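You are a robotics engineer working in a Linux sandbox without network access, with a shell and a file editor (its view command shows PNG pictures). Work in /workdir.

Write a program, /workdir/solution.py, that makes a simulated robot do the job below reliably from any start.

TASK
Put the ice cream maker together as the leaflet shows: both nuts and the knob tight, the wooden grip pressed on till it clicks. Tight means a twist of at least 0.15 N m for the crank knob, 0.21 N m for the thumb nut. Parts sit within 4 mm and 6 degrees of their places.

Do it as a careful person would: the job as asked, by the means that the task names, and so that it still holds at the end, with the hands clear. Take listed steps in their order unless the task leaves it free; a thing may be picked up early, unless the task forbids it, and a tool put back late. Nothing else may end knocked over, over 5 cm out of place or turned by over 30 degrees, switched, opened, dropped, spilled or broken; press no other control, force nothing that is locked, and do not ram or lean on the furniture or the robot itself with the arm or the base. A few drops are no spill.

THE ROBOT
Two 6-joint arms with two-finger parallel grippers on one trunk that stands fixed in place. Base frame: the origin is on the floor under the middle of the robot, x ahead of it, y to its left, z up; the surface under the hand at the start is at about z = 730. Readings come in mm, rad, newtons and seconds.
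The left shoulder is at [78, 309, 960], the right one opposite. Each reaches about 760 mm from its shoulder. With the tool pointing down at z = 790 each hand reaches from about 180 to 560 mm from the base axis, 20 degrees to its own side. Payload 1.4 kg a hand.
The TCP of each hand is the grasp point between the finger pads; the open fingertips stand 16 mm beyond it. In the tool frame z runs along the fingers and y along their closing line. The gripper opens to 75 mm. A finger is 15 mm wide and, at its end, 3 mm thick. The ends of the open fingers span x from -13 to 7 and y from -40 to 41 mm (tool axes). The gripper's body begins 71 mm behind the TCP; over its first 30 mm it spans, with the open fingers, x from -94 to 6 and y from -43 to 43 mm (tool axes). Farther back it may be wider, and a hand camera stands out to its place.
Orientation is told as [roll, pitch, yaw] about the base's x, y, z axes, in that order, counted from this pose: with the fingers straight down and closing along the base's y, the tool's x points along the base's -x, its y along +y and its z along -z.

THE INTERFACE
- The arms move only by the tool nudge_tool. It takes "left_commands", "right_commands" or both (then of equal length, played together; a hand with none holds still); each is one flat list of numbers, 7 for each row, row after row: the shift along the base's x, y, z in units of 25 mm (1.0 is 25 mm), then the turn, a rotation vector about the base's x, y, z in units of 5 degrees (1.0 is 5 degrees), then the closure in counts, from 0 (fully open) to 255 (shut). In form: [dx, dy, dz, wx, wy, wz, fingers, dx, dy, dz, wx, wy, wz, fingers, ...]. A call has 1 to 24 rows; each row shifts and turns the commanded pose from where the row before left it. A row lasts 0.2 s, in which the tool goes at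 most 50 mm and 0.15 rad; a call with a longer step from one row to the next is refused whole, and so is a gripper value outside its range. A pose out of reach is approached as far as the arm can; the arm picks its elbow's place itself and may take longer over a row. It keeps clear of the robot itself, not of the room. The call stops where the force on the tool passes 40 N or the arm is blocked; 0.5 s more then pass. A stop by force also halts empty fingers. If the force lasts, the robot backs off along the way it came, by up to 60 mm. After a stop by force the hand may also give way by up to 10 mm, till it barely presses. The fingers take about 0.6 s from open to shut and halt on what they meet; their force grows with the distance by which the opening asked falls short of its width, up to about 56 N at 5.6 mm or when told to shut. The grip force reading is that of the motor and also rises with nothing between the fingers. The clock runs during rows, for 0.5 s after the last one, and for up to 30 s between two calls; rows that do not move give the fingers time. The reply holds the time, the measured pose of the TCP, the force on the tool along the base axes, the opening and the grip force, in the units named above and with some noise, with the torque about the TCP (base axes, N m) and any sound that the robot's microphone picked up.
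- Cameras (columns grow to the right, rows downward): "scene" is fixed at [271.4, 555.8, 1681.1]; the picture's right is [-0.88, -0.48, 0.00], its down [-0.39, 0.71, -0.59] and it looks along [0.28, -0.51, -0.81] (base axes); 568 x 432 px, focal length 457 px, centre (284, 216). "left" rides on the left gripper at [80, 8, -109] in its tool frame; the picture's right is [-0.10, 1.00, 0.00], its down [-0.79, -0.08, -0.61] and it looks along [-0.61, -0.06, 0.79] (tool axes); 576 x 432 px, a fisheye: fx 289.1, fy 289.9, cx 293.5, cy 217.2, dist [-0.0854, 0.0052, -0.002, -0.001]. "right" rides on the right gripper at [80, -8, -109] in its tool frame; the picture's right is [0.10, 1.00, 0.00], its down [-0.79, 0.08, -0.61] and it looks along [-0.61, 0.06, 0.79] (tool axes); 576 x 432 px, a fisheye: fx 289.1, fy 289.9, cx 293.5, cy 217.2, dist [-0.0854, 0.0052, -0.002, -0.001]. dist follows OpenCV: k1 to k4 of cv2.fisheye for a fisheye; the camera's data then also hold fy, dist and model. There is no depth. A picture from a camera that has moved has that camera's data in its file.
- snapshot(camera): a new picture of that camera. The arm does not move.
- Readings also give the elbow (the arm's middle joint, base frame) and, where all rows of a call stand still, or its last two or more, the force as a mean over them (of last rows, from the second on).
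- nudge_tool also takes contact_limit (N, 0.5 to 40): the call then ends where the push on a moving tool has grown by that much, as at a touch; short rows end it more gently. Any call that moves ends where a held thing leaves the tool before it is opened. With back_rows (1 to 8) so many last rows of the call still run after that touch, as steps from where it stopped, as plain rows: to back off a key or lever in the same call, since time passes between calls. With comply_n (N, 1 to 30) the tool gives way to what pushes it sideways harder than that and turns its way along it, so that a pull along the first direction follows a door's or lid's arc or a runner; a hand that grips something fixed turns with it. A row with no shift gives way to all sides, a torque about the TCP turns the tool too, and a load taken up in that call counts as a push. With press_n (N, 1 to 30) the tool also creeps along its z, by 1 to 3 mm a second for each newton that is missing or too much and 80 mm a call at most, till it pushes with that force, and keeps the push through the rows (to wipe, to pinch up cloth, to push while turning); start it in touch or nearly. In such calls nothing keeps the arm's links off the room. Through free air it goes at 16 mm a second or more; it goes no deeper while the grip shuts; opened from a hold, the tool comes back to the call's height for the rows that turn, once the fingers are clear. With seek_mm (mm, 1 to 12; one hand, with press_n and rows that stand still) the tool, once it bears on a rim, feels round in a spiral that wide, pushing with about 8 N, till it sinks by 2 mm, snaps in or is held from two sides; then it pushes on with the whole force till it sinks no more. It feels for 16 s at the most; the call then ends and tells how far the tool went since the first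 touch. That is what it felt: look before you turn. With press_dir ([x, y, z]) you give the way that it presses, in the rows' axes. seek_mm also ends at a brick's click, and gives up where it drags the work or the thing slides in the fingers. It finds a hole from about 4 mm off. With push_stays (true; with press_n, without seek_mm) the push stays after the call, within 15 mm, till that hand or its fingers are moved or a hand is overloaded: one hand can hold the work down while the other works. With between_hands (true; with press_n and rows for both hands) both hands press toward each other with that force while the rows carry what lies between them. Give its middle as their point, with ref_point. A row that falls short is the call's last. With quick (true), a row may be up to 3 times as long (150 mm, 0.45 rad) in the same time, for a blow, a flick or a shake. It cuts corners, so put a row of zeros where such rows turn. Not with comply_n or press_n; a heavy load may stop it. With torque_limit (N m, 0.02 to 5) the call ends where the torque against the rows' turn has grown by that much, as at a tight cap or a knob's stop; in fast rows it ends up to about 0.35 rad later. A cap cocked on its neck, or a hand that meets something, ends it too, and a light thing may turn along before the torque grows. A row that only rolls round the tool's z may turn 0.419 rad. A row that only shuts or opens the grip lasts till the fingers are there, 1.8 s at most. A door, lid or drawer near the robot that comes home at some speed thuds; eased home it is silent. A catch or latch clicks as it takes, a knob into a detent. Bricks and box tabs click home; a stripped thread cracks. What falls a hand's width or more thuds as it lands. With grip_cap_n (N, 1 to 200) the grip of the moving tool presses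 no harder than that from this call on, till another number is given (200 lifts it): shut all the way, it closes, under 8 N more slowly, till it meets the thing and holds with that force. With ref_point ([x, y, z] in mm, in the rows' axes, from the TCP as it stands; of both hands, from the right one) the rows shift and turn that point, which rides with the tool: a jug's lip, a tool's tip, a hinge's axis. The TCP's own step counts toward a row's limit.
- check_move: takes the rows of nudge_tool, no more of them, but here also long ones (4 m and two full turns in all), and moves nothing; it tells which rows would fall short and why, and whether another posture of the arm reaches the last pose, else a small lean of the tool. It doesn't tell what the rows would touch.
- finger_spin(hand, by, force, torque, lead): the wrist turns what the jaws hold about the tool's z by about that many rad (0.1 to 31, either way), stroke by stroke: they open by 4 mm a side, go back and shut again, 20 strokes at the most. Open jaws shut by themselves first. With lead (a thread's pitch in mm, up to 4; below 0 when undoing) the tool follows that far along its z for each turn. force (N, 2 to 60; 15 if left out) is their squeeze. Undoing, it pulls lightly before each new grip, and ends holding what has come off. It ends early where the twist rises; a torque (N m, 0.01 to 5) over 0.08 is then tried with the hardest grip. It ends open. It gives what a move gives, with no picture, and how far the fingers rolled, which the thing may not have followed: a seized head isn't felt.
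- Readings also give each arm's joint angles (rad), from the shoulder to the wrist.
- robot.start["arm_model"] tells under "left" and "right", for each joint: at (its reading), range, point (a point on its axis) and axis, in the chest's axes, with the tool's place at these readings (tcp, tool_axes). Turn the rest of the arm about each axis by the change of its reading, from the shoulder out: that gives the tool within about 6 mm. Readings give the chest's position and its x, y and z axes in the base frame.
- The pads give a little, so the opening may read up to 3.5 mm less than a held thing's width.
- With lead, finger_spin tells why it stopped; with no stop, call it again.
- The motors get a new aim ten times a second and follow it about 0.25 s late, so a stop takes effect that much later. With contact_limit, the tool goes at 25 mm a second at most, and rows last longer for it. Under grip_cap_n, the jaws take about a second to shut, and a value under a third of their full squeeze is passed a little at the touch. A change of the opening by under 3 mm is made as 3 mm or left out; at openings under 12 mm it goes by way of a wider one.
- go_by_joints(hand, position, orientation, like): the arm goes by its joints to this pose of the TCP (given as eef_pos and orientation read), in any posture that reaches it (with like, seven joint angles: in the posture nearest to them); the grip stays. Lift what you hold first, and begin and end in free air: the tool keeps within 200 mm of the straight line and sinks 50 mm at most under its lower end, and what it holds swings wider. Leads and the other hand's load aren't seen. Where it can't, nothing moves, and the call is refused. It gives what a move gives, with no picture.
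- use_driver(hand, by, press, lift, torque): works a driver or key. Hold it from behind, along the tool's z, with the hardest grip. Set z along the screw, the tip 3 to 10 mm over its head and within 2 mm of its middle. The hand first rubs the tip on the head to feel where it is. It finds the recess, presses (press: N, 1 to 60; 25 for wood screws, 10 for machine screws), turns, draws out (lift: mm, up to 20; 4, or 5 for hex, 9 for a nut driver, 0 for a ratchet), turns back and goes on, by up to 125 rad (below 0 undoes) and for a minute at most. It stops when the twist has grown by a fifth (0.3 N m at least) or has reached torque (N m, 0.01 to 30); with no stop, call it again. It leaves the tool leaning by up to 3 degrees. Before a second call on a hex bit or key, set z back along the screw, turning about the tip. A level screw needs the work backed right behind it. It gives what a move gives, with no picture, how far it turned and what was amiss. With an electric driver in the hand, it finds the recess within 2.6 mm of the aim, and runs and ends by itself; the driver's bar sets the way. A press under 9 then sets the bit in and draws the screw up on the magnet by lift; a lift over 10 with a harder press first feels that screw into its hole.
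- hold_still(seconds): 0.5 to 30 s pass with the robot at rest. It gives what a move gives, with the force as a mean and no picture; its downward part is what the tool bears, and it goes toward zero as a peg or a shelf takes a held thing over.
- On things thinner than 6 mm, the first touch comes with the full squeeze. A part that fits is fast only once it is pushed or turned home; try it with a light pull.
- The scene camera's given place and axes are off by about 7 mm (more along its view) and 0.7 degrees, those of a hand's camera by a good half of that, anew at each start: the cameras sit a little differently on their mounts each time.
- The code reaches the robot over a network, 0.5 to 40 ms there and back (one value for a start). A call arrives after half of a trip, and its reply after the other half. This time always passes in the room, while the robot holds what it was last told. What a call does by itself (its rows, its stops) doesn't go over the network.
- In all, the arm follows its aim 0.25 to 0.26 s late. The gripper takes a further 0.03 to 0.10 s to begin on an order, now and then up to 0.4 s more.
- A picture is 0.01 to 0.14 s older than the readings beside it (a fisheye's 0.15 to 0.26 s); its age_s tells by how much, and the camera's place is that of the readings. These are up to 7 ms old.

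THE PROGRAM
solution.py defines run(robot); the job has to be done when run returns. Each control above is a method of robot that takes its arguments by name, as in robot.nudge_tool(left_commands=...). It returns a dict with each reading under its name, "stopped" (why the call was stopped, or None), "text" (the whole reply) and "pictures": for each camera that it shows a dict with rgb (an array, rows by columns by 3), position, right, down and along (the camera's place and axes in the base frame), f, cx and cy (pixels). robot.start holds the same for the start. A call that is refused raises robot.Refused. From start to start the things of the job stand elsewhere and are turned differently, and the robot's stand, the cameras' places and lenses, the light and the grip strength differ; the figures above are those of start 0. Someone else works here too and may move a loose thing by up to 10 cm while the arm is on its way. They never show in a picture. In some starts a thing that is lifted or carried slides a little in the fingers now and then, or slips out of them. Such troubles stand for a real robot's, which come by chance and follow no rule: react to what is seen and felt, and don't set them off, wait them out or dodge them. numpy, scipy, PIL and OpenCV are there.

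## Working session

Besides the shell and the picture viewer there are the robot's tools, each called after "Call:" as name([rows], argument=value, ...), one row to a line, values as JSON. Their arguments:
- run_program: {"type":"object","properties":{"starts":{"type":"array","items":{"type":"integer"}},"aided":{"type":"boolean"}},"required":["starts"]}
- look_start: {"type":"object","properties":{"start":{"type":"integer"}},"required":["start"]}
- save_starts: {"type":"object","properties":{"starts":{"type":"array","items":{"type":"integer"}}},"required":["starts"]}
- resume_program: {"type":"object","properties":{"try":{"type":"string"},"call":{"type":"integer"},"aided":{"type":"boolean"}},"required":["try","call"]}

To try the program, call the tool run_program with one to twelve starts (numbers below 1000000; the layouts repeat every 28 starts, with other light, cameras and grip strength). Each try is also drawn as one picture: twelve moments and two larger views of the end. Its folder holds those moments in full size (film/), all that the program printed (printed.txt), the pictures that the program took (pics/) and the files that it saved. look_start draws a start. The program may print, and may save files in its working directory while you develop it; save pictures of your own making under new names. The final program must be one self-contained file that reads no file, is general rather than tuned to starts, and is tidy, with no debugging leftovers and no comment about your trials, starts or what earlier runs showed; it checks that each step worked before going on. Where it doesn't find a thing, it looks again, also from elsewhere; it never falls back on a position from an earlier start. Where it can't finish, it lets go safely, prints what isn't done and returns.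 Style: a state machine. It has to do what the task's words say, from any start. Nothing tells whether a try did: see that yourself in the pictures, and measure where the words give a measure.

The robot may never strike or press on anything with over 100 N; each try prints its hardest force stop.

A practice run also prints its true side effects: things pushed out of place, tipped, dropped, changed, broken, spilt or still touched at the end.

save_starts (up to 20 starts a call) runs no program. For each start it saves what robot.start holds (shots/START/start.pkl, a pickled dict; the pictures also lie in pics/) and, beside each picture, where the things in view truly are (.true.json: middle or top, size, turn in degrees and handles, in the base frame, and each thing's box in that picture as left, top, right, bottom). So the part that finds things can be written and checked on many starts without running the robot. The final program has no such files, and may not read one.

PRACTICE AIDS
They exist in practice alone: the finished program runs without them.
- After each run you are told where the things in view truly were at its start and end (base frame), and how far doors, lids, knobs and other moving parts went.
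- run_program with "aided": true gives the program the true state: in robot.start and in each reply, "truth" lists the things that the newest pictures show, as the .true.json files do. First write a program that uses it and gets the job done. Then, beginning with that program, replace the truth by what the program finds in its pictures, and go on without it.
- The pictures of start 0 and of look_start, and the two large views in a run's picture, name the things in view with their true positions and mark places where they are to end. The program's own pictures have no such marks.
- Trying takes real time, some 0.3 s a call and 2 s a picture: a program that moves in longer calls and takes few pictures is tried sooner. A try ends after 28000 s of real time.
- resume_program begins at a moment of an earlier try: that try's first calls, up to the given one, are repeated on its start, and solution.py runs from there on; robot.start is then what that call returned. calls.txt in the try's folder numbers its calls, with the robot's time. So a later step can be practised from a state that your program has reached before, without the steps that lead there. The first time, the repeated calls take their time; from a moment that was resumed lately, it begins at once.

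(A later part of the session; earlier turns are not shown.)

```bash
cd /workdir && cat dev/src/80_skills.py
```

```text
# ------------------------------------------------------------------ skills

BACK = pose((0, 0, -45))
PARK = DEG * vec(-40, -20, 106, 69, 90, 0)
SURVEY = DEG * np.array([
    (-30, 12, 75, 78, 74, 28), (-38, 15, 77, 74, 60, 50), (-43, -40, 111, 74, 68, 56), (16, -11, 99, 81, 78, 29),
    (20, 7, 82, 80, 93, 23), (29, 28, 43, 81, 100, -11), (49, -33, 102, 79, 115, -38), (49, -12, 113, 49, 136, -41),
    (4, 8, 89, 69, 126, -61), (-24, 22, 55, 77, 99, -75)])


def room_for(world, arm, opening, but=()):
    other = world.rig.other(arm)
    return world.space(arm, opening, but, more=[arm_skin(other, other.joints)])


def travel(world, arm, goal):
    """Takes the arm to a pose of the tool or to joint angles, clear of everything."""
    q = goal if goal.ndim == 1 else arm.angles_for(arm.within_reach(goal))
    if q is None:
        raise Setback(f"a pose is out of the {arm.name} arm's reach")
    if world.load_of(arm):
        arm.swing(*room_for(world, arm, arm.opening).path(q, world.peril), speed=0.5)
    else:
        arm.swing(*room_for(world, arm, 75).path(q, lambda points: 1), speed=0.9)


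def park(world, arm):
    if abs(arm.joints - PARK).max() > 5 * DEG:
        travel(world, arm, PARK)


def sweep(world, repeat):
    """Pictures of the whole table, from both hands. Each repeat takes them from other places."""
    pictures = []
    for arm in world.rig.arms:
        park(world, world.rig.other(arm))
        for q in SURVEY + np.sin(2.4 * repeat) * DEG * vec(12, 0, 0, 0, -8, 25):
            if arm.leeway(q) > 0 and room_for(world, arm, 75).clearance(q) > 10:
                with suppress(Setback):
                    travel(world, arm, q)
                    pictures.append(arm.look())
    return pictures


def views(world, point):
    """Pictures of this point: first from where the nearer hand is, then from other sides."""
    near, far = sorted(world.rig.arms, key=lambda arm: length(arm.pose[:3, 3] - point))
    tools, pictures = [pinch(point, -70, yaw, lean) for yaw in range(0, 360, 20) for lean in (10, 40)], [near.look()]
    yield pictures[0]
    for arm in (near, far, near):
        tools = [tool for tool in tools if length((tool @ arm.mount)[:3, 3] - pictures[-1].eye) > 110]
        index = world.space(arm, 75).station([[tool] for tool in tools])[1]
        if index is not None:
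            park(world, world.rig.other(arm))
            travel(world, arm, tools[index])
            pictures.append(arm.look())
            yield pictures[-1]


def rise(arm, height, way=raised):
    arm.settle(arm.within_reach(way(arm.pose, height)), 5, tries=3, speed=0.35)


def close_on(arm, tool, width, force, what):
    """Brings the open fingers to the tool pose and shuts them on a thing of this width."""
    arm.settle(tool, 1.5)
    arm.grip(0, force)
    if arm.is_empty or abs(arm.opening - width) > 5:
        raise Setback(f"the fingers have not closed on the {what}")
    arm.held_width = arm.opening


def check_hold(world, part, picture, size):
    arm = part.carrier
    if not see_in_hand(world, part, picture, size) or arm.is_empty or arm.opening < arm.held_width - 3:
        raise Setback(f"the {part.shape.name} has slid in the fingers")


def let_go(arm, height, way=raised):
    arm.relax()
    arm.grip(arm.opening + 18)
    rise(arm, height, way)
    arm.grip(75)


def back_off(arm):
    """Lets go and draws the level fingers back."""
    arm.relax()
    arm.grip(arm.opening + 28)
    arm.glide(arm.pose @ BACK)
    arm.grip(75)


def comes_loose(arm, tug):
    """Tugs upward by this much. Returns whether the held part comes along."""
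    before = arm.pose
    arm.glide(raised(before, tug))
    return arm.pose[2, 3] - before[2, 3] > 3.5


def lift_of(world, part):
    """How far the part has to rise to be free of the table, or of the assembly."""
    handling, foot = HANDLING[part.shape], part.skin[:, 2].min()
    if apart(part.pose, world.part(TUB).pose) > 125 or foot < TABLE + 8:
        return TABLE + handling.lift - foot
    return apply(world.part(handling.host).pose, handling.seat)[2] + handling.travel + 20 - part.pose[2, 3]


def is_threaded(world, part):
    """Whether a held part is no higher than the tip of its thread, and withstands a tug."""
    is_low = part.pose[2, 3] > TABLE + 180 and lift_of(world, part) > 19
    return HANDLING[part.shape].twist and is_low and not comes_loose(part.carrier, 9)


def withdraw(world, arm):
    """Gets a hand clear after a setback. It keeps a part only if that is loose."""
    arm.relax(0 if arm.is_empty else arm.weight)
    part = world.load_of(arm)
    if part and arm.is_empty:
        part.put(settled(part.shape, part.pose), None)
        part.lost = True
    elif part and is_threaded(world, part):
        part.put(part.pose, world.part(TUB))
    elif part:
        rise(arm, max(lift_of(world, part), 0))
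        return
    if arm.closure > 0 and tilt_of(arm.pose) < 105 * DEG:
        back_off(arm)
    elif arm.closure > 0:
        let_go(arm, 45)


def take(world, transfer):
    """Takes a part up, and sees how it sits in the fingers."""
    part, arm, grasp = transfer.part, transfer.arm, transfer.grasp
    handling, hold = HANDLING[part.shape], inverse(part.pose) @ transfer.pick
    arm.ask_width(75)
    travel(world, arm, above(transfer.pick, handling.lift))
    see_loose(world, part, arm.look())
    arm.ask_width(grasp.opening)
    arm.settle(above(part.pose @ hold, handling.lift - 15), 2.5, 3)
    close_on(arm, part.pose @ hold, grasp.width, handling.force, part.shape.name)
    slid = (inverse(arm.pose) @ part.pose @ hold)[:3, 3] * (1, 0, 1)
    part.put(arm.pose @ pose(slid) @ inverse(hold), arm)
    arm.weight = handling.weight
    if is_threaded(world, part):
        raise Setback(f"the {part.shape.name} is on its thread")
    for _ in range(3):
        rise(arm, lift_of(world, part), raised if part.pose[2, 3] > TABLE + 150 else above)
        check_hold(world, part, arm.look(), 1.5)
        if lift_of(world, part) < 25:
            return


def lower(arm, way, height, push=4.0):
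    """Goes down the way, a tool pose for each height, in short legs till the load rests on something.

    Returns the height at which it rests under a light push.
    """
    foot = way(0)[2, 3]
    left = arm.pose[2, 3] - foot
    while left > height + 1:
        step = min(left - height, 8)
        arm.glide(way(left - step), speed=0.2)
        before, left = left, arm.pose[2, 3] - foot
        if before - left < step / 2:
            break
    arm.push(-push * UP)
    return arm.pose[2, 3] - foot


def put_down(world, part, spot):
    """Sets the held part on the table. If its hold is not seen, it is let down by touch alone."""
    arm, lift = part.carrier, HANDLING[part.shape].lift
    travel(world, arm, above(spot @ inverse(part.local), lift))
    seen = see_in_hand(world, part, arm.look(), 0.7)
    tool = arm.within_reach(spot @ inverse(part.local))
    if seen:
        arm.settle(above(tool, 7), 2)
    if lower(arm, lambda height: above(tool, height), -2, push=1.5) > (12 if seen else lift):
        raise Setback(f"the {part.shape.name} does not come down on the table")
    part.put(settled(part.shape, part.pose), None)
    part.unsure = abs(tilt_of(spot) - tilt_of(part.shape.rest)) > 5 * DEG
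    let_go(arm, lift, above)
    if not part.unsure:
        see_loose(world, part, arm.look())


def way_to_seat(world, site, part, like):
    """For each height over its seat, the held part's pose. It is turned as nearly like this as it fits.

    The lid and the frame first go over the dasher's shaft, which may stand aside.
    """
    handling = HANDLING[part.shape]
    seat = min(seats_of(world, part, site), key=lambda seat: apart(seat, like))
    turn = yaw_of(like) - yaw_of(seat)
    seat = seat @ upright((0, 0, 0), turn - (wrap(turn, handling.seat_period) if handling.seat_period else 0))
    aside = np.zeros(3)
    if part.shape in (LID, FRAME):
        shaft = apply(world.part(DASHER).pose, 208 * UP) if part.shape is LID else world.part(LID).pose[:3, 3]
        aside = (shaft - seat[:3, 3]) * (1, 1, 0)
    return lambda height: moved(seat, height * UP + aside * np.interp(height, (22, handling.travel - 28), (0, 1)))


def next_try(misses, line):
    """The likeliest place of a seat after misses at these places, all in units of its catch.

    It is most in doubt along the level line of sight.
    """
    grid = np.mgrid[-5:5.1:0.2, -5:5.1:0.2, 0:1].T[0]
    squares = (grid @ line / 1.4) ** 2 + (grid @ np.cross(UP, line) / 0.9) ** 2
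    chances = np.exp(-squares / 2) + 0.03 * np.exp(-squares / 12)
    for miss in misses:
        chances *= 1 - 0.7 * np.exp(-length(grid - miss) ** 4)
    return grid.reshape(-1, 3)[ndimage.gaussian_filter(chances, 2.5).argmax()]


def insert(world, site, part, like, takes=None):
    """Sets the held part on its seat, or on the tip of its thread, and tries anew till it takes."""
    arm, handling = part.carrier, HANDLING[part.shape]
    height, error, misses = handling.travel + 4, 0.0, []
    line = (part.pose - arm.pose @ arm.mount)[:3, 3]

    def sight(size, shift=np.zeros(3), spin=0):
        picture = arm.look()
        check_hold(world, part, picture, 0.5)
        see_seat(world, part, picture, size)
        way, shift = way_to_seat(world, site, part, like), shift + line / line[2] * np.clip(error, -4, 4)
        turn, hold = handling.spin * spin * UP, inverse(part.local)
        return lambda height: arm.within_reach(moved(way(height), shift, turn) @ hold, 0.3 * DEG)

    arm.settle(sight(1.0)(height + 2), 1.5)
    if handling.twist:
        # A touch on the stud, off its middle, tells the error along the line of sight.
        way = sight(0.4, 4.5 * arm.pose[:3, 1])
        arm.settle(way(height), 0.7)
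        error = lower(arm, way, handling.travel - 2) - handling.travel
        arm.glide(raised(arm.pose, 5))
    for spin in (0,) * 6 + (1, -1, 0, 2, -2, 0) * 3:
        aim = next_try(misses, unit(line * (1, 1, 0)))
        way = sight(0.4, handling.catch * aim, spin)
        arm.settle(way(height), 0.7)
        left = lower(arm, way, handling.stop + handling.drop, push=0 if handling.drop else 4)
        misses += [aim, *[aim + (arm.pose - way(left))[:3, 3] / handling.catch] * 2]
        if left < handling.stop + handling.slack and (takes is None or takes()):
            return
        if handling.twist:
            error += max(left - handling.travel, 0) / 2
        height = min(left + 5, handling.travel + 4)
        arm.glide(way(height))
    raise Setback(f"the {part.shape.name} does not go home")


def is_in_place(world, site, part, eye):
    """Whether the part is on its seat. A picture from this eye tells little along the line of sight."""
    shift, turn = difference(part.pose, way_to_seat(world, site, part, part.pose)(0))
    line = unit(part.pose[:3, 3] - eye)
    leeway = 2.4 if part.shape is CRANK and not world.part(KNOB).fitted else 1
    return length(shift - 0.6 * (shift @ line) * line) < 3 * leeway and length(turn[:2]) < 6 * DEG * leeway


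def confirm(world, part, is_right):
    """Looks at a part on the assembly till it is right as seen from some eye. If it never is, it counts as loose."""
    seen = False
    for picture in views(world, raised(part.pose, part.shape.level)[:3, 3]):
        if see_placed(world, part, picture):
            seen = True
            if is_right(picture.eye):
                return
    part.put(part.pose, None)
    part.lost = not seen
    raise Setback(f"the {part.shape.name} is not seen in its place")


def align_assembly(world, site):
    """Once the frame holds the parts together, their seats tell their places better than a picture."""
    tub, *parts = world.assembly()
    tub.put(standing(tub), None)
    for part in parts:
        if part.fitted and part.shape is not CRANK:
            part.put(way_to_seat(world, site, part, part.pose)(0), tub)


def drag(world, transfer):
    """Pulls the tub over the table by its wall, and watches how it follows."""
    tub, arm, grasp, end = transfer.part, transfer.arm, transfer.grasp, levelled(transfer.end)
    arm.ask_width(75)
    travel(world, arm, raised(transfer.pick, 50))
    see_assembly(world, arm.look(), spin=1.5)
    arm.ask_width(grasp.opening)
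    arm.settle(raised(tub.pose @ grasp.tool, 35), 2.5, 3)
    close_on(arm, tub.pose @ grasp.tool, grasp.width, 200, "tub")
    held, pull = arm.pose, 4.0
    for _ in range(int(apart(tub.pose, end) / 20) + 12):
        start, before = levelled(tub.pose), arm.pose
        shift, turn = difference(end, start)
        stride = np.r_[shift[:2], 0, 100 * turn[2]]
        if length(stride) < 10:
            break
        share = min(1, 35 / length(stride))
        tool = moved(spun(held, start[:3, 3], share * turn[2]), share * shift * (1, 1, 0))
        if arm.angles_for(tool, 2 * DEG) is None:
            break
        drift = unit(stride * (1, 1, 1, 0.6))
        lead = arm.give(pull * drift[:3] + 3 * UP, 60 * pull * drift[3] * UP, at=apply(start, 130 * UP))
        arm.glide(tool, lead=lead)
        shift, turn = difference(arm.pose, before)
        tub.put(moved(spun(tub.pose, before[:3, 3], turn[2]), shift * (1, 1, 0)), None)
        see_assembly(world, arm.look(), 1.5, spin=3)
        gone = np.r_[(tub.pose - start)[:2, 3], 0, 100 * wrap(yaw_of(tub.pose) - yaw_of(start))] @ unit(stride)
        pull = np.clip(pull + 2.5 * (1 - gone / length(share * stride)), 3, 12)
        held = moved(held, (arm.pose - held)[:3, 3] * (1, 1, 0), difference(arm.pose, held)[1] * UP)
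    let_go(arm, 50)
    see_assembly(world, arm.look(), 1.5, spin=3)


def level_crank(world):
    """The crank's pose when it does not droop."""
    return upright(apply(world.part(DASHER).pose, HANDLING[CRANK].seat), yaw_of(world.part(CRANK).pose))


def pin_of(crank):
    """An upright frame at the middle of the pin of a crank in this pose."""
    return levelled(crank @ pose((CRANK_PIN_X, 0, 22)))


def pin_grasp(world, arm):
    """The tool's pose in the pin's frame for holding the crank."""
    crank = world.part(CRANK)
    pin, level = pin_of(crank.pose), pin_of(level_crank(world))
    choices = [[pin @ grasp @ BACK, pin @ grasp, level @ grasp] for grasp in PIN_GRASPS]
    index = world.space(arm, 36, but=[crank, world.part(KNOB)]).station(choices)[1]
    if index is None:
        raise Setback("the crank's pin is out of reach")
    return PIN_GRASPS[index]


def steady_crank(world, arm):
    """Takes the crank by its pin and holds it level, so that it cannot turn along with the knob.

    If that fails, the crank has to be checked anew.
    """
    crank, grasp = world.part(CRANK), pin_grasp(world, arm)
    pin, crank.fitted = pin_of(crank.pose), False
    travel(world, arm, pin @ grasp @ BACK)
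    picture = arm.look()
    see_assembly(world, picture)
    if see_crank(world, picture) and apart(pin_of(crank.pose), pin) > 20:
        raise Setback("the crank has turned")
    arm.ask_width(36)
    close_on(arm, pin_of(crank.pose) @ grasp, 7.8, 40, "crank's pin")
    crank.put(level_crank(world), crank.carrier)
    crank.fitted = True
    arm.settle(pin_of(crank.pose) @ grasp, 3, tries=2)


def free_crank(world, arm):
    crank = world.part(CRANK)
    pin = apply(arm.pose, (0, 0, FINGERTIP - PIN_DEPTH))
    crank.put(upright(crank.pose[:3, 3], bearing(pin - crank.pose[:3, 3])), crank.carrier)
    back_off(arm)


class Screwing:
    """An upright hand that turns a part on its thread, stroke by stroke.

    Angles are the hand's yaw, counted from the direction away from the arm's base.
    A stroke runs from the angle first to the angle last. The other hand holds the crank for the knob.
    """

    def __init__(self, world, site, part, like):
        self.world, self.part, self.handling = world, part, HANDLING[part.shape]
        self.arm, self.other = site.arm, world.rig.other(site.arm)
        self.seat = lambda: way_to_seat(world, site, part, like)(0)[:3, 3]
        self.outward, self.height = bearing(self.seat() - arm_base(self.arm.side)), self.handling.stop
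        self.width = self.handling.grasps[0].width
        beside = self.other.joints
        if part.shape is KNOB and not self.other.closure:
            beside = self.other.angles_for(pin_of(level_crank(world)) @ pin_grasp(world, self.other))
        space = world.space(self.arm, self.width + 16, [*world.assembly(), part], [arm_skin(self.other, beside)])
        angles = np.arange(-140, 141, 4) * DEG
        joints = [self.arm.angles_for(self.at(angle), 3 * DEG) for angle in angles]
        arcs = ndimage.label([q is not None and space.clearance(q) > 6 for q in joints])[0]
        arc = angles[arcs == np.bincount(arcs, arcs > 0).argmax()]
        if not arcs.any() or arc[-1] - arc[0] < 50 * DEG:
            raise Setback(f"there is no room to turn the {part.shape.name}")
        self.first, self.last = arc[-1], arc[0]

    def at(self, angle):
        return pose(self.seat() + (self.height + 6.5 + FINGERTIP) * UP, tool_axes(self.outward + angle))

    @property
    def angle(self):
        return wrap(yaw_of(self.arm.pose) + np.pi - self.outward)

    def roll(self, end, way=None, push=0.0, speed=1.0, **options):
        """Turns the hand to this angle. Returns whether a torque limit stopped it."""
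        arm, angles = self.arm, np.linspace(self.angle, end, int(abs(end - self.angle) / 0.1) + 2)
        aims = arm.lifting(arm.aims_along(*map(way or self.at, angles[1:])), -push)
        return arm.send(arm.paced(aims, speed), **options)

    def steady(self):
        if self.part.shape is KNOB and not self.other.closure:
            steady_crank(self.world, self.other)

    def start(self):
        """Turns the held part onto its thread. Returns whether a light tug leaves it there."""
        self.steady()
        tool, centre, angle = self.arm.pose, self.part.pose[:3, 3], self.angle
        self.roll(max(self.last, angle - np.pi), lambda now: spun(tool, centre, now - angle), push=3, speed=0.6)
        if not comes_loose(self.arm, 6):
            return True
        self.roll(angle, lambda now: spun(raised(tool, 6), centre, now - angle))
        return False

    def regrip(self, angle, force):
        self.arm.glide(self.arm.pose)
        self.arm.grip(self.width + 16)
        self.roll(angle)
        see_assembly(self.world, self.arm.look(), 0.5)
        close_on(self.arm, self.at(angle), self.width, force, self.part.shape.name)

    def approach(self):
        """Brings the open hand down around the part, which is on its thread."""
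        self.steady()
        travel(self.world, self.arm, raised(self.at(self.first), 40))
        picture = self.arm.look()
        see_assembly(self.world, picture)
        see_on_tub(self.world, self.part, picture, 1.5)
        if apart(self.part.pose, pose(self.seat())) > 4.5:
            self.part.put(self.part.pose, None)
            raise Setback(f"the {self.part.shape.name} lies beside its thread")
        self.height = np.clip(self.part.pose[2, 3] - self.seat()[2], 0, self.handling.stop)
        self.arm.ask_width(self.width + 16)
        self.arm.settle(raised(self.at(self.first), 20), 2)
        self.arm.settle(self.at(self.first), 2)

    def run_down(self):
        """Turns the part with a light grip till it takes some twist, and then tight."""
        margins = itertools.chain((0.12, 0.10, 0.08, 0.06), itertools.repeat(0.04))
        for _ in range(int(10 * 2 * np.pi / (self.first - self.last))):
            self.regrip(self.first, self.handling.force)
            resisted = self.roll(self.last, torque_limit=0.13)
            self.height = max(self.height - PITCH * (self.first - self.angle) / (2 * np.pi), 0)
            if resisted and self.tighten(self.handling.twist + next(margins)):
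                return
        raise Setback(f"the {self.part.shape.name} does not get tight")

    def tighten(self, wanted):
        """Turns on in small steps with the hardest grip. Returns whether this twist was reached."""
        self.regrip(np.clip(self.angle, self.last + 50 * DEG, self.first), 200)
        twist = 0
        for _ in range(14):
            self.roll(self.angle - twist * 1000 / STIFFNESS[5] - 3 * DEG)
            twist = max(self.arm.torque[2] - WRIST_DRAG, 0)
            if twist > wanted:
                return True
        return False


def press_grip(world, grip):
    """Presses on the wooden grip's head with shut fingers, harder and harder till it clicks."""
    head = levelled(grip.pose)
    for pushes, arm in itertools.product(HEAD_PUSHES, world.rig.arms):
        tools = [head @ push for push in pushes]
        cost, index = world.space(arm, 0, but=[grip]).station([[raised(tool, 25), raised(tool, -5)] for tool in tools])
        if cost < 2:
            break
    else:
        raise Setback("the wooden grip's head is out of reach")
    park(world, world.rig.other(arm))
    travel(world, arm, raised(tools[index], 25))
    if not see_placed(world, grip, arm.look()) or apart(grip.pose, head) > 15:
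        raise Setback("the wooden grip is not where it was set")
    top = apply(grip.pose, 52 * UP)
    tool = moved(tools[index], top - apply(head, 52 * UP))
    arm.grip(0, 30)
    arm.settle(raised(tool, 4), 1)
    lower(arm, lambda height: raised(tool, height), -1)
    for _ in range(8):
        if world.rig.has_heard_click() or arm.force[2] > 30:
            break
        arm.push(-4 * UP)
    arm.relax()
    rise(arm, 25)
    arm.grip(75)
    if not world.rig.has_heard_click():
        raise Setback("the wooden grip has not clicked")
    grip.put(levelled(world.part(CRANK).pose @ pose(HANDLING[GRIP].seat)), grip.carrier)
```

```bash
cd /workdir && cat dev/src/90_job.py
```

```text
# --------------------------------------------------------------------- job

ORDER = [CAN, DASHER, LID, FRAME, NUT, NUT, BUSHING, CRANK, KNOB, GRIP]
PATIENCE, STEP_EFFORT = 15, 0.25


class State(Enum):
    SURVEY = auto()
    SEARCH = auto()
    INSPECT = auto()
    PLAN = auto()
    DRAG = auto()
    FETCH = auto()
    PUT_DOWN = auto()
    INSERT = auto()
    SCREW = auto()
    PRESS = auto()
    CHECK = auto()
    LOCATE = auto()
    RECOVER = auto()
    FINISH = auto()
    END = auto()


class Job:
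    """The state machine. Each state is the method of its name, which returns the next state.

    The effort counts the setbacks and the steps since one more part was fitted.
    """

    def __init__(self, robot):
        self.rig = Rig(robot)
        self.world = World(self.rig)
        self.site = self.transfer = self.part = None
        self.effort = self.vain_sweeps = self.most_fitted = 0

    @property
    def count(self):
        return sum(part.fitted for part in self.world.parts)

    def run(self, state=State.SURVEY):
        while state is not State.END:
            try:
                state = getattr(self, state.name.lower())()
            except Setback as setback:
                print(f"Setback: {setback}.")
                self.effort += 1
                state = State.RECOVER if self.effort < PATIENCE else State.FINISH

    def survey(self):
        world = self.world
        pictures = sweep(world, int(self.effort))
        corrections, world.clutter = calibrate(pictures)
        for arm in self.rig.arms:
            arm.offsets, arm.mount = corrections[arm.side]
        world.find_table(pictures)
        world.parts = [Part(shape, lying(shape, world.table), lost=True) for shape in (TUB, *ORDER)]
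        world.find_parts(pictures)
        world.level_on_parts(pictures)
        return State.PLAN

    def search(self):
        pictures = sweep(self.world, self.vain_sweeps)
        self.world.miss_parts(pictures)
        self.world.find_parts(pictures, after_fall=True)
        for part in self.world.parts:
            if part.lost:
                part.false_finds.clear()
                self.vain_sweeps += 1
                raise Setback(f"the {part.shape.name} is not found")
        return State.PLAN

    def inspect(self):
        see_stance(self.world, self.part, list(views(self.world, self.part.middle)))
        return State.PLAN

    def plan(self):
        world = self.world
        waiting = [part for part in world.parts if part.shape is not TUB and not part.fitted]
        self.effort += STEP_EFFORT
        if not waiting or self.effort > PATIENCE:
            return State.FINISH
        held = next(filter(None, map(world.load_of, self.rig.arms)), None)
        if held:
            return self.begin(plan_putting_down(world, held), State.PUT_DOWN)
        if any(part.lost for part in world.parts):
            return State.SEARCH
        for self.part in waiting:
            if self.part.unsure:
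                return State.INSPECT
        tub = world.part(TUB)
        if self.site is None or not self.site.reached or apart(self.site.pose, tub.pose) > 15:
            chosen = self.site if self.site and not self.site.reached else None
            self.site = site_as_it_stands(world) or chosen or choose_site(world)
        if not self.site.reached:
            transfer = plan_bringing_tub(world, self.site)
            return self.begin(transfer, State.DRAG if transfer and transfer.part is tub else State.FETCH)
        shape = waiting[0].shape
        for self.part in waiting:
            if self.part.carrier is tub and self.part.shape is shape:
                return State.LOCATE
            self.part.put(self.part.pose, None)
        transfers = (plan_fitting(world, self.site, part) for part in waiting if part.shape is shape)
        return self.begin(max(filter(None, transfers), key=lambda transfer: transfer.seats, default=None), State.FETCH)

    def begin(self, transfer, state):
        if transfer is None:
            raise Setback("no way is found to go on")
        self.transfer, self.part = transfer, transfer.part
        park(self.world, self.rig.other(transfer.arm))
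        return state

    def fastening(self):
        """The state that follows once the part is set on the assembly."""
        if HANDLING[self.part.shape].twist:
            return State.SCREW
        return State.PRESS if self.part.shape is GRIP else State.CHECK

    def drag(self):
        drag(self.world, self.transfer)
        return State.PLAN

    def fetch(self):
        take(self.world, self.transfer)
        return State.INSERT if self.transfer.seats else State.PUT_DOWN

    def put_down(self):
        put_down(self.world, self.part, self.transfer.end)
        return State.PLAN

    def insert(self):
        world, site, part, arm, end = self.world, self.site, self.part, self.transfer.arm, self.transfer.end
        handling, self.rig.heard = HANDLING[part.shape], ""
        screwing = Screwing(world, site, part, end) if handling.twist else None
        if screwing:
            end = upright(end[:3, 3], yaw_of(screwing.at(screwing.first - 5 * DEG) @ part.local))
        travel(world, arm, raised(end @ inverse(part.local), handling.travel + 25))
        try:
            insert(world, site, part, end, screwing and screwing.start)
        except Setback:
            arm.relax(arm.weight)
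            if not arm.is_empty:
                raise
            print(f"The {part.shape.name} has slipped out over its seat.")
        rest = way_to_seat(world, site, part, part.pose)(handling.stop)
        part.put(rest @ DROOP if part.shape is CRANK else rest, world.part(TUB))
        let_go(arm, 52 if part.shape in (CAN, GRIP) else max(40, TABLE + 255 + FINGERTIP - arm.pose[2, 3]))
        return self.fastening()

    def screw(self):
        world, part = self.world, self.part
        screwing = Screwing(world, self.site, part, part.pose)
        screwing.approach()
        screwing.run_down()
        part.put(upright(screwing.seat()), part.carrier)
        let_go(screwing.arm, 45)
        if part.shape is KNOB:
            free_crank(world, screwing.other)
        return State.CHECK

    def press(self):
        press_grip(self.world, self.part)
        return State.CHECK

    def check(self):
        world, part = self.world, self.part
        confirm(world, part, lambda eye: is_in_place(world, self.site, part, eye))
        part.fitted = True
        if world.part(FRAME).fitted:
            align_assembly(world, self.site)
        if self.count > self.most_fitted:
            self.most_fitted, self.effort = self.count, 0
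        return State.PLAN

    def locate(self):
        confirm(self.world, self.part, lambda eye: True)
        return self.fastening()

    def recover(self):
        for arm in self.rig.arms:
            withdraw(self.world, arm)
        return State.SURVEY if self.world.table is None else State.PLAN

    def finish(self):
        """Lets go of everything, takes the hands away, and tells what is not done."""
        world = self.world
        for arm in self.rig.arms:
            with suppress(Setback):
                withdraw(world, arm)
            with suppress(Setback):
                transfer = world.load_of(arm) and plan_putting_down(world, world.load_of(arm))
                if transfer:
                    put_down(world, transfer.part, transfer.end)
        for arm in self.rig.arms:
            with suppress(Setback):
                park(world, arm)
        if self.count < len(ORDER):
            print("Not done:", ", ".join(shape.name for shape in ORDER[self.count:]))
        return State.END


def run(robot):
    Job(robot).run()
```

```bash
cd /workdir && cat dev/src/78_seeing.py dev/src/60_arms.py && cat dev/wrap.py dev/q6.py
```

```text
# ------------------------------------------------------------------ seeing

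def sighting(mesh, prior, doubt, picture, scenery, guesses=(), needed=0.33):
    """The mesh's pose in the picture, or None if less than the needed share of its outline is there.

    If it fits poorly, it is sought farther off and at the guesses, pairs of a pose and its doubt.
    """
    result = fit(mesh, prior, doubt, [picture], scenery)
    if result.support < 0.55:
        others = [fit(mesh, *guess, [picture], scenery) for guess in ((prior, 9 * doubt), *guesses)]
        others = [other for other in others if other.support * other.count > result.support * result.count]
        best = max(others, key=lambda other: other.support, default=result)
        result = best if best.support > result.support + 0.08 else result
    return result.pose if result.support > needed and result.count > 15 else None


def see(world, part, picture, doubt, guesses=()):
    """Corrects the part's pose by the picture. Returns whether that shows it."""
    T = sighting(part.shape.mesh, part.pose, doubt, picture, world.scenery(part), guesses)
    if T is not None:
        part.put(T, part.carrier)
    return T is not None


def see_loose(world, part, picture):
    """Corrects the pose of a part that stands on the table, or lies askew on other things."""
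    stands, T = part.skin[:, 2].min() < TABLE + 8, settled(part.shape, part.pose)
    if stands:
        part.put(moved(T, part.middle - apply(T, part.shape.middle)), None)
    if not see(world, part, picture, spread(3, 2, 0.3 if stands else 3, 3 if part.stance.period else 0)):
        part.lost = True
        raise Setback(f"the {part.shape.name} is not where it was")


def see_stance(world, part, pictures):
    """Tells from close pictures which way up the part lies, and where."""
    scenery, best = world.scenery(part), (0, None)
    reach = 50 + 1.5 * length(part.shape.middle)
    overview = Overview(pictures, scenery, part.middle[:2] - reach, part.middle[:2] + reach, 1.0)
    for stance in part.shape.stances:
        places = [T for _, T in overview.candidates(stance, 1)]
        if stance is part.stance:
            places.append(settled(part.shape, part.pose) @ inverse(stance.rest))
        step = 2 * np.pi if not stance.period else 30 * DEG if length(stance.middle) < 20 else np.pi / 2
        for guess in [turned for T in places for turned in turns(T, step)]:
            doubt = spread(2.5, 2, 0.3, 10 if step < 1 else 3 if stance.period else 0)
            fits = [fit(stance.mesh, guess @ stance.rest, doubt, [picture], scenery) for picture in pictures]
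            merits = [(result.support - 0.3) * result.count for result in fits]
            best = max(best, (sum(merits), fits[np.argmax(merits)].pose), key=lambda choice: choice[0])
    if best[1] is None:
        part.false_finds.append(part.middle)
        part.lost = True
        raise Setback(f"the {part.shape.name} is not seen from close by")
    part.put(best[1], None)
    part.unsure, part.false_finds = False, []


def see_in_hand(world, part, picture, size):
    """Sees how the part sits in the fingers, even if it has slid or swung. Returns whether it is there."""
    pads = part.carrier.pose @ pose((0, 0, 8))
    slid = [raised(part.pose, -slide) for slide in np.arange(0, min(part.skin[:, 2].max() - pads[2, 3] + 6, 60), 8)]
    swung = [pads @ pose(rotation=rot_y(angle * DEG)) @ inverse(pads) @ part.pose
             for angle in (-60, -45, -30, -15, 15, 30, 45, 60)]
    return see(world, part, picture, play(part.pose, pads, size * vec(1.2, 0.6, 1.2), size * vec(1, 1.5, 1)),
               [(T, play(T, pads, vec(3, 1, 3), vec(1, 6, 1))) for T in slid + swung])


def standing(tub):
    """The tub's pose, set upright about its top."""
    return levelled(tub.pose @ pose(180 * UP)) @ pose(-180 * UP)


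def see_assembly(world, picture, size=1.0, spin=0.5):
    """Corrects the pose of the tub with all that is in it, if enough of it is in view.

    A level hand's camera sees it from the side, where its outline is faint.
    """
    tub, parts = world.part(TUB), [part for part in world.assembly() if part.fitted or part.shape is TUB]
    mesh = Mesh(*[placed(inverse(tub.pose) @ part.pose, solid) for part in parts for solid in part.shape.mesh.solids])
    prior = standing(tub)
    doubt = play(prior, raised(prior, 180), size * vec(2.5, 2.5, 2), vec(0.4, 0.4, spin))
    needed = 0.33 if tilt_of(picture.tool) > 112 * DEG else 0.2
    T = sighting(mesh, prior, doubt, picture, world.scenery(*parts), needed=needed)
    if T is not None:
        tub.put(T, None)
    elif len(Trace(mesh, prior, picture, [*world.scenery(*parts), *picture.hand()], 700).pixels) > 30:
        tub.lost = True
        raise Setback("the tub is not where it was")


def see_on_tub(world, part, picture, size=1.0, heights=()):
    """Corrects the pose of a part of the assembly, which may be stuck this much higher. Returns whether it is seen."""
    droop = 4 if part.shape is CRANK and not world.part(KNOB).fitted else 1
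    doubt = play(part.pose, part.pose, size * vec(1, 1, 1.5), vec(1, droop, 3 if part.shape.period else 0))
    return see(world, part, picture, doubt, [(raised(part.pose, height), 4 * doubt) for height in heights])


def redness(world, T, picture):
    """The share of the crank that looks red in the picture if it has this pose."""
    points = apply(T, CRANK.mesh.skin(3))
    seen = picture.sees(points, [(CRANK.mesh, T), *world.scenery(world.part(CRANK)), *picture.hand()])
    red, blue, _ = read(picture.tints, picture.project(points)[None])[0, seen].T
    return np.sum((red > 0.15) & (abs(blue) < 0.45 * red + 0.03)) / max(len(red), 30)


def see_crank(world, picture, size=1.0, heights=()):
    """Corrects the pose of the crank on its shaft, on which it may have turned. Returns whether it is seen."""
    crank = world.part(CRANK)
    before = crank.pose
    turned = [spun(before, before[:3, 3], angle * DEG) for angle in range(0, 360, 6)]
    for prior in (before, max(turned, key=lambda T: redness(world, T, picture))):
        crank.put(prior, crank.carrier)
        if see_on_tub(world, crank, picture, size, heights) and redness(world, crank.pose, picture) > 0.15:
            return True
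    crank.put(before, crank.carrier)
    return False


def see_placed(world, part, picture):
    """Whether the picture shows a part that was set on the assembly. The wooden grip goes round with the crank."""
    heights = np.arange(8, HANDLING[part.shape].travel, 8)
    see_assembly(world, picture)
    if part.shape is CRANK:
        return see_crank(world, picture, heights=heights)
    if part.shape is GRIP and see_crank(world, picture):
        pin = apply(world.part(CRANK).pose, HANDLING[GRIP].seat)
        part.put(upright((*pin[:2], part.pose[2, 3])), part.carrier)
    return see_on_tub(world, part, picture, heights=heights)


def see_seat(world, part, picture, size):
    """Corrects the poses of what the part is to sit on. The dasher and the crank have some play."""
    see_assembly(world, picture, size)
    if part.shape in (LID, FRAME, BUSHING, CRANK):
        see(world, world.part(DASHER), picture, spread(0.3, 0.3, 0.7 if part.shape is LID else 0.15, 3))
    if part.shape is GRIP:
        see_crank(world, picture, 0.5)


# -------------------------------------------------------------------- arms

ROW_SHIFT, ROW_TURN = 45.0, 0.14
STRAIGHT_ELBOW = np.arctan2(-FOREARM[0], FOREARM[2])
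STIFFNESS = vec(80, 80, 80, 10, 10, 6.5) * 1000
FRICTION = vec(0.25, 0.8, 0.5, 0.55, 0.5, 0.3) * DEG
WRIST_DRAG = 0.05


class Arm:
    """One arm. Poses and joints are true ones; aim and motors are the motors' angles.

    Its aim leads the motors by the trim that it has learnt, and by what the weight of its load takes.
    """

    def __init__(self, rig, name, side):
        self.rig, self.name, self.side = rig, name, side
        self.offsets, self.mount = np.zeros(6), nominal_mount(side)
        self.closure, self.held_width, self.weight, self.trim = 0, 0.0, 0.0, np.zeros(6)
        self.take_readings()
        self.aim = self.motors

    def take_readings(self):
        """Takes the joint readings, made finer with the reading of the tool's pose."""
        q, position, angles, self.opening, self.force, self.torque = (
            np.array(self.rig.readings[f"{self.name}_{key}"], float) for key in
            ("joint angles", "eef_pos", "orientation", "gripper_width", "ft_force", "torque"))
        q, self.opening = np.delete(q, 2), float(self.opening)
        T = pose(position, Rotation.from_euler("xyz", angles).as_matrix() @ FINGERS_DOWN)
        weights = vec(5, 5, 5, 1000, 1000, 1000)
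        J = weights[:, None] * jacobian(self.side, q, position)
        miss = weights * np.concatenate(difference(T, forward(self.side, q)))
        self.motors = q + np.linalg.solve(J.T @ J + 1e6 * np.eye(6), J.T @ miss)

    @property
    def joints(self):
        q = self.motors + self.offsets
        return q + sag(self.side, q, self.motors - self.aim)

    @property
    def pose(self):
        return self.pose_at(self.joints)

    @property
    def is_empty(self):
        """Whether the fingers have shut on nothing."""
        return self.opening < 0.8

    def pose_at(self, q):
        return self.rig.stand @ forward(self.side, q)

    def leeway(self, q):
        """How far these angles are from the joints' ends and from a straight elbow."""
        motors = q - self.offsets
        return min(*motors - JOINT_LOW, *JOINT_HIGH - motors, motors[2] - STRAIGHT_ELBOW - 10 * DEG)

    def angles_for(self, T, leeway=0.0):
        """The joint angles for this pose of the tool, or None if it is out of reach."""
        q = inverse_kinematics(self.side, inverse(self.rig.stand) @ T)
        return q if q is not None and self.leeway(q) >= leeway else None

    def within_reach(self, T, leeway=3 * DEG):
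        """The tool's pose, leaning outward a little if the arm cannot reach it otherwise."""
        axis = unit(np.cross(T[:3, 3] - arm_base(self.side), UP))
        leaning = (moved(T, turn=axis * lean * DEG) for lean in range(0, 13, 2))
        return next((other for other in leaning if self.angles_for(other, leeway) is not None), T)

    def motors_for(self, goal):
        """The motors' angles for true joint angles or for a pose of the tool."""
        q = goal if goal.ndim == 1 else self.angles_for(goal)
        if q is None:
            raise Setback(f"a pose is out of the {self.name} arm's reach")
        return q - self.offsets - sag(self.side, q)

    def lifting(self, aims, force):
        """These aims, led so that the tool pulls upward with this force."""
        return [q + jacobian(self.side, q, forward(self.side, q)[:3, 3])[2] * force / STIFFNESS for q in aims]

    def rows(self, aims):
        poses = [forward(self.side, q) for q in (self.aim, *aims)]
        steps = [difference(b, a) for a, b in zip(poses, poses[1:])]
        return [float(v) for shift, turn in steps for v in (*shift / 25, *turn / (5 * DEG), self.closure)]

    def send(self, aims, **options):
        """Takes the motors through these angles, one in each row. Returns whether a torque limit stopped them."""
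        for start in range(0, len(aims), 24):
            batch = np.clip(aims[start:start + 24], JOINT_LOW + 0.005, JOINT_HIGH - 0.005)
            stopped = self.rig.call("nudge_tool", **{f"{self.name}_commands": self.rows(batch)}, **options)
            short = "out of reach" in self.rig.readings["text"] and np.any(batch != self.aim)
            self.aim = self.motors if stopped or short else batch[-1]
            if stopped and "torque_limit" in options and "torque" in stopped:
                return True
            if stopped or short:
                raise Setback(f"the {self.name} arm did not get through ({stopped or 'out of reach'})")
        return False

    def paced(self, aims, speed):
        """Rows along a line through these angles that start and end gently."""
        aims = np.array([self.aim, *aims])
        aims = np.vstack([aims[:1], *[np.linspace(a, b, 5)[1:] for a, b in zip(aims, aims[1:])]])
        poses = [forward(self.side, q) for q in aims]
        steps = [difference(b, a) for a, b in zip(poses, poses[1:])]
        spans = np.cumsum([0] + [max(length(s) / ROW_SHIFT, length(t) / ROW_TURN, 1e-6) for s, t in steps])
        count = int(spans[-1] / speed) + 3
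        paces = np.minimum(np.minimum(np.arange(1, count + 1), np.arange(count, 0, -1)), 2.5)
        at = np.cumsum(paces) / paces.sum() * spans[-1]
        return list(np.column_stack([np.interp(at, spans, column) for column in aims.T]))

    def swing(self, *path, speed=1.0):
        """Goes by the joints through these true angles."""
        self.send(self.paced(self.lifting([self.motors_for(q) + self.trim for q in path], self.weight), speed))

    def aims_along(self, *poses):
        """Aims along straight lines of the tool, each ahead of its joint by the friction."""
        start = self.pose
        path, slack = [self.motors], self.motors - self.motors_for(self.joints)
        for a, b in zip((start, *poses), poses):
            shift, turn = difference(b, a)
            count = int(max(length(shift) / 8, length(turn) / 0.05)) + 1
            path += [self.motors_for(between(a, b, k / count)) + slack for k in range(1, count + 1)]
        path = np.array(path)
        ahead = np.tanh((path[1:] - path[np.maximum(np.arange(len(path) - 1) - 1, 0)]) / (0.15 * DEG))
        return np.array(self.lifting(path[1:] + self.trim + FRICTION * ahead, self.weight))

    def glide(self, *poses, speed=0.25, lead=0.0):
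        """Takes the tool along straight lines through these poses."""
        self.send(self.paced(self.aims_along(*poses) + lead, speed))

    def push(self, force):
        """Adds this force to what the tool bears on."""
        self.send(self.paced([self.aim + self.give(force)], 0.25))

    def relax(self, weight=0.0):
        """Stops pushing, and bears this weight only."""
        self.trim, self.weight = np.zeros(6), weight
        self.send(self.paced(self.lifting([self.motors], weight), 0.25))

    def settle(self, T, within, tries=4, speed=0.25):
        """Takes the tool to this pose through free air, and corrects till it is this near."""
        for _ in range(tries):
            self.glide(T, speed=speed)
            self.trim = np.clip(self.trim + 0.5 * (self.angles_for(T, -1) - self.joints), -4 * DEG, 4 * DEG)
            shift, turn = difference(T, self.pose)
            if length(shift * (1, 1, 0.6)) < within and length(turn) < within * 0.7 * DEG:
                return

    def give(self, force=(0, 0, 0), torque=(0, 0, 0), at=None):
        """How far the aim has to lead the motors for this force and torque (N mm) at a point."""
        point = apply(inverse(self.rig.stand), self.pose[:3, 3] if at is None else at)
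        return jacobian(self.side, self.joints, point).T @ np.r_[force, torque] / STIFFNESS

    def ask_width(self, width):
        """The fingers go to this width with the next rows."""
        self.closure = float(np.clip(255 * (1 - width / 75), 0, 255))

    def grip(self, width, force=200.0):
        """Opens to this width, or shuts with this force."""
        self.ask_width(width)
        self.send([self.aim] * 2, grip_cap_n=force)

    def look(self):
        self.rig.call("hold_still", seconds=0.5)
        shot = self.rig.robot.snapshot(camera=self.name)["pictures"][self.name]
        return Picture(shot["rgb"], Lens(shot), self.side, self.joints, self.opening,
                       self.pose, self.pose @ self.mount)


class Rig:
    """The robot with its newest readings. Its stand levels the base frame with the table."""

    def __init__(self, robot):
        self.robot, self.readings, self.stand, self.heard = robot, robot.start, pose(), ""
        self.arms = [Arm(self, "left", 1), Arm(self, "right", -1)]

    def other(self, arm):
        return self.arms[arm is self.arms[0]]

    def call(self, control, **arguments):
        try:
            self.readings = getattr(self.robot, control)(**arguments)
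        except self.robot.Refused as refusal:
            raise Setback(f"{control} was refused: {refusal}") from None
        for arm in self.arms:
            arm.take_readings()
        self.heard += str(self.readings.get("heard", ""))
        return self.readings["stopped"]

    def has_heard_click(self):
        return "click" in self.heard or "snap" in self.heard


# ======== dev wrapper ========
import pickle as _pickle, time as _time, traceback as _tb, os as _os, builtins as _bi
np.set_printoptions(precision=2, suppress=True, linewidth=200)
class Recorder:
    def __init__(s, robot):
        s._r = robot; s.start = robot.start; s.Refused = robot.Refused; s.n = 0; s.log = []; s.truth = None; s.pics = 0; s.wall = 0; s.t = 0
    def __getattr__(s, name):
        def call(**kw):
            s.n += 1; t0 = _time.time()
            r = getattr(s._r, name)(**kw); s.wall += _time.time() - t0
            e = {k: v for k, v in r.items() if k != 'pictures'}; s.t = r.get('time', s.t)
            if name == 'snapshot':
                s.pics += 1; s.truth = r.get('truth')
                e['shot'] = {k: v for k, v in r['pictures'][kw['camera']].items() if k != 'rgb'}
            else:
                e.pop('truth', None)
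                odd = [l for l in r['text'].split('\n') if (l.split(':')[0] not in r or 'reach' in l or 'heard' in l) and 'joints allow' not in l and l.strip()]
                if odd: note('  TEXT', *odd)
            s.log.append((s.n, name, kw, e))
            return r
        return call
PICS = []; DEV = {}
def note(*a):
    R = DEV['R']; open('notes.txt', 'a').write(' '.join([f'[{R.n} {R.t:.0f}s]', *[f'{x:.2f}' if isinstance(x, (float, np.floating)) else str(x) for x in a]]) + '\n')
def print(*a): note('PRINT', *a)
_look = Arm.look
def _parts(w):
    ix = lambda c: None if c is None else c.name if isinstance(c, Arm) else w.parts.index(c)
    return [(p.shape.name, p.local, ix(p.carrier), p.pose) for p in w.parts]
def _logged_look(self, *a, **k):
    p = _look(self, *a, **k); R = self.rig.robot
    p.n = R.n; p.truth = R.truth
    PICS.append(dict(n=R.n, k=R.pics, side=p.side, joints=p.joints, opening=p.opening, tool=p.tool, camera=p.camera, truth=R.truth, shot=R.log[-1][3]['shot'], parts=_parts(DEV['job'].world), fits=[]))
    return p
Arm.look = _logged_look
_fit = fit
def _name(mesh): return ([s.name for s in globals().values() if isinstance(s, Shape) and s.mesh is mesh] + ['tub'])[0]
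def fit(mesh, prior, doubt, pictures, scenery=()):
    r = _fit(mesh, prior, doubt, pictures, scenery)
    if len(PICS) > DEV['survey'] and len(pictures) < 4: PICS[-1]['fits'].append((_name(mesh), prior, r.pose, r.support, r.count))
    return r
_sighting = sighting
def sighting(mesh, prior, doubt, picture, scenery, *a, **k):
    n = len(PICS[-1]['fits']); T = _sighting(mesh, prior, doubt, picture, scenery, *a, **k); F = PICS[-1]['fits'][n:]
    F = F[:1] + sorted(F[1:], key=lambda f: f[3])[-1:]
    if T is not None: PICS[-1]['fits'].append((_name(mesh), prior, T, 0, 0))
    s, t = difference(F[-1][2] if T is None else T, prior)
    note('  see', _name(mesh), *['%.2f/%d' % f[3:] for f in F], s.round(1), (t / DEG).round(1), 'NONE' if T is None else ''); return T
_lower = lower
def lower(arm, way, height, push=4.0):
    n = DEV['R'].n; h0 = arm.pose[2, 3] - way(0)[2, 3]; left = _lower(arm, way, height, push); s, t = difference(arm.pose, way(left))
    note(' lower from %.1f to %.1f (%.1f) in' % (h0, left, height), DEV['R'].n - n, s[:2].round(1), (t / DEG).round(1)); return left
_roll = Screwing.roll
def _logged_roll(self, end, way=None, push=0.0, speed=1.0, **o):
    r = _roll(self, end, way, push, speed, **o); s, t = difference(self.arm.pose, (way or self.at)(self.angle))
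    note('  roll %.0f at %.0f h %.1f Tz %.2f' % (end / DEG, self.angle / DEG, self.height, self.arm.torque[2]), s.round(1), 'w', self.arm.opening, 'STOP' if r else ''); return r
Screwing.roll = _logged_roll
def checkpoint(job, state):
    world, rig = job.world, job.rig; R = rig.robot
    if not R.log or R.log[-1][1] == 'snapshot': rig.call('hold_still', seconds=0.5)
    t = job.transfer; own = {k: v for k, v in job.__dict__.items() if k not in ('rig', 'world', 'site', 'transfer', 'part')}
    S = dict(n=R.n, stand=rig.stand, table=world.table, clutter=world.clutter, parts=_parts(world), flags=[(p.fitted, p.lost, p.unsure) for p in world.parts], state=state, own=_pickle.dumps(own) if _plain(own) else None,
             site=job.site and (job.site.arm.name, job.site.pose, job.site.reached), transfer=t and (world.parts.index(t.part), t.arm.name, (t.grasp.tool, t.grasp.width, t.grasp.cost), t.pick, t.drop, t.seats), ends=t and (None, t.end), part=job.part and world.parts.index(job.part),
             arms=[{k: v for k, v in a.__dict__.items() if k != 'rig'} for a in rig.arms])
    _pickle.dump(S, open(f'state_{R.n}.pkl', 'wb')); _pickle.dump(dict(log=R.log, pics=PICS), open('rec.pkl', 'wb'))
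def _plain(x):
    try: _pickle.dumps(x); return True
    except Exception: return False
def restore(world, path, job=None):
    S = _pickle.load(open(path, 'rb')); rig = world.rig; rig.robot.n = S['n']; rig.stand = S['stand']; world.table = S['table']; world.clutter = S['clutter']
    for a, d in zip(rig.arms, S['arms']): a.__dict__.update(d); a.take_readings(); a.held_width = d.get('held_width', a.opening)
    shapes = {s.name: s for s in globals().values() if isinstance(s, Shape)}
    world.parts = [Part(shapes[n], L) for n, L, c, _ in S['parts']]
    for p, (_, _, c, _) in zip(world.parts, S['parts']): p.carrier = None if c is None else world.parts[c] if isinstance(c, int) else rig.arms[c == 'right']
    for p, f in zip(world.parts, S.get('flags', [])): p.fitted, p.lost, p.unsure = (*f, False)[:3]
    if job and S.get('site'): job.site = Site(rig.arms[S['site'][0] == 'right'], *S['site'][1:])
    if job and S.get('transfer'): t = S['transfer']; job.transfer = Transfer(world.parts[t[0]], rig.arms[t[1] == 'right'], Grasp(*t[2]), *t[3:]); job.transfer.end = S['ends'][1]; job.part = world.parts[S.get('part') or t[0]]
    if job and S.get('own'): job.__dict__.update(_pickle.loads(S['own']))
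    return S.get('state', 'PLAN')
def _wrap_state(name):
    method = getattr(Job, name.lower())
    def wrapped(self):
        t = self.transfer
        if name != 'SURVEY' and (DEV['R'].log or name != DEV.get('first')): checkpoint(self, name)
        note(name, *(['%s %s lean %.0f' % (t.part.shape.name, t.arm.name, 180 - tilt_of(t.pick) / DEG), t.pick[:2, 3].round(), '->', t.drop[:2, 3].round()] if t and name in ('FETCH', 'DRAG') else []))
        if name == 'PLAN' and self.part and self.part.fitted: truth_rel(self.world, self.part)
        if DEV.get('until') and DEV['until'](self, name): return State.END
        lost = [p for p in self.world.parts if p.lost]
        try:
            try: return method(self)
            finally:
                if name == 'SEARCH': truth_lost(lost)
                if name == 'INSPECT': truth_lost([self.part], 4)
        except Setback: note('  at', *[f'{f.name}:{f.lineno}' for f in _tb.extract_tb(_sys.exc_info()[2])[1:]]); raise
    setattr(Job, name.lower(), wrapped)
import sys as _sys
for _s in State:
    if _s is not State.END: _wrap_state(_s.name)
def run(robot):
    R = DEV['R'] = Recorder(robot); t0 = _time.time(); c0 = _time.process_time(); job = DEV['job'] = Job(R); DEV['survey'] = 20
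    try:
        state = 'SURVEY'
        if robot.start['time'] > 1:
            state = DEV['first'] = restore(job.world, RESUME(robot.start), job); DEV['survey'] = 0
        job.run(State[DEV.get('force', state)])
    except Exception: _bi.print(_tb.format_exc()[-700:]); note(_tb.format_exc())
    _pickle.dump(dict(log=R.log, pics=PICS), open('rec.pkl', 'wb'))
    _bi.print('calls', R.n, 'wall %.0f cpu %.0f' % (_time.time() - t0, _time.process_time() - c0), 'fitted', sum(p.fitted for p in job.world.parts), *[l.split('PRINT')[1].strip()[:110] for l in open('notes.txt') if 'PRINT' in l][-5:])
def RESUME(start):
    """the saved state whose joints are those of this moment"""
    import glob
    q = np.r_[np.delete(start['left_joint angles'], 2), np.delete(start['right_joint angles'], 2)]; best = (9, None)
    for f in sorted(glob.glob(f'/workdir/runs/{DEV.get("from", "")}*/state_*.pkl')):
        S = _pickle.load(open(f, 'rb')); d = abs(np.r_[S['arms'][0]['motors'], S['arms'][1]['motors']] - q).max()
        if d < best[0] + 1e-9: best = (d, f)
    note('RESUME', *best); return best[1]
TRUE = {'wooden tub': 100.5, 'cream can': 72.5, 'dasher': 112, 'can lid': 14, 'top frame': 14, 'thumb nut': 7, 'white bushing': 4.5, 'crank': 18, 'crank knob': 9.5, 'wooden grip': 26}
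def truth_rel(world, part):
    tr = DEV['R'].truth or []; tub = [t for t in tr if t['name'] == 'wooden tub']
    if not tub: return
    T = upright((*tub[0]['centre'][:2], 730), tub[0]['yaw'] * DEG)
    for t in tr:
        c = apply(inverse(T), t['centre'])
        if t['name'] in TRUE and part.shape.name in t['name'] and length(c[:2]) < 130:
            note('   truth', t['name'], (c - (0, 0, TRUE[t['name']])).round(1), 'yaw', round(t['yaw'] - tub[0]['yaw'], 1), 'tilt', t.get('tilt'))

def truth_lost(lost, n=20):
    for p in lost:
        T = {(t['name'], tuple(t['centre'])): t for e in PICS[-n:] for t in e['truth'] or [] if p.shape.name in t['name'] and t['name'] in TRUE}
        print('lost', p.shape.name, 'no' if p.lost else (p.middle.round(), round(tilt_of(p.pose) / DEG)), 'true', *[(t['centre'], t.get('tilt')) for t in T.values()])
exec(open('dev/lib.py').read())
import re
def at_knob(run):
    L=open(f'runs/{run}/notes.txt').read().split('\n')
    ns=[int(l[1:].split()[0]) for i,l in enumerate(L) if l.endswith('INSERT') and 'knob' in [x for x in L[:i] if 'FETCH' in x][-1]]
    if not ns: return None
    w=world_at(run,ns[0]); S=pickle.load(open(f'runs/{run}/state_{ns[0]}.pkl','rb'))
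    return w,Site(w.rig.arms[S['site'][0]=='right'],*S['site'][1:])
if __name__=='__main__':
  for run in sys.argv[1:]:
    r=at_knob(run)
    if not r: continue
    w,site=r; arm=w.rig.other(site.arm); crank=w.part(CRANK); pin,level=pin_of(crank.pose),pin_of(level_crank(w))
    ALL=list(PIN_GRASPS); chosen=pin_grasp(w,arm); out=[]
    print(run,'crank off by %.0f'%(wrap(yaw_of(crank.pose)-bearing(arm_base(arm.side)-crank.pose[:3,3]))/DEG),end=' ')
    for k,g in enumerate(ALL):
        cost,i=w.space(arm,36,but=[crank,w.part(KNOB)]).station([[pin@g@BACK,pin@g,level@g]])
        if i is None: continue
        PIN_GRASPS[:]=[g]
        try: s=Screwing(w,site,w.part(KNOB),w.part(KNOB).pose); a=(s.first-s.last)/DEG
        except Setback: a=0
        out.append(f"{'*' if g is chosen else ''}{-60+k//2*10}{'ab'[k%2]}:{cost:.1f}/{a:.0f}")
    PIN_GRASPS[:]=ALL; print(*out,flush=True)
```

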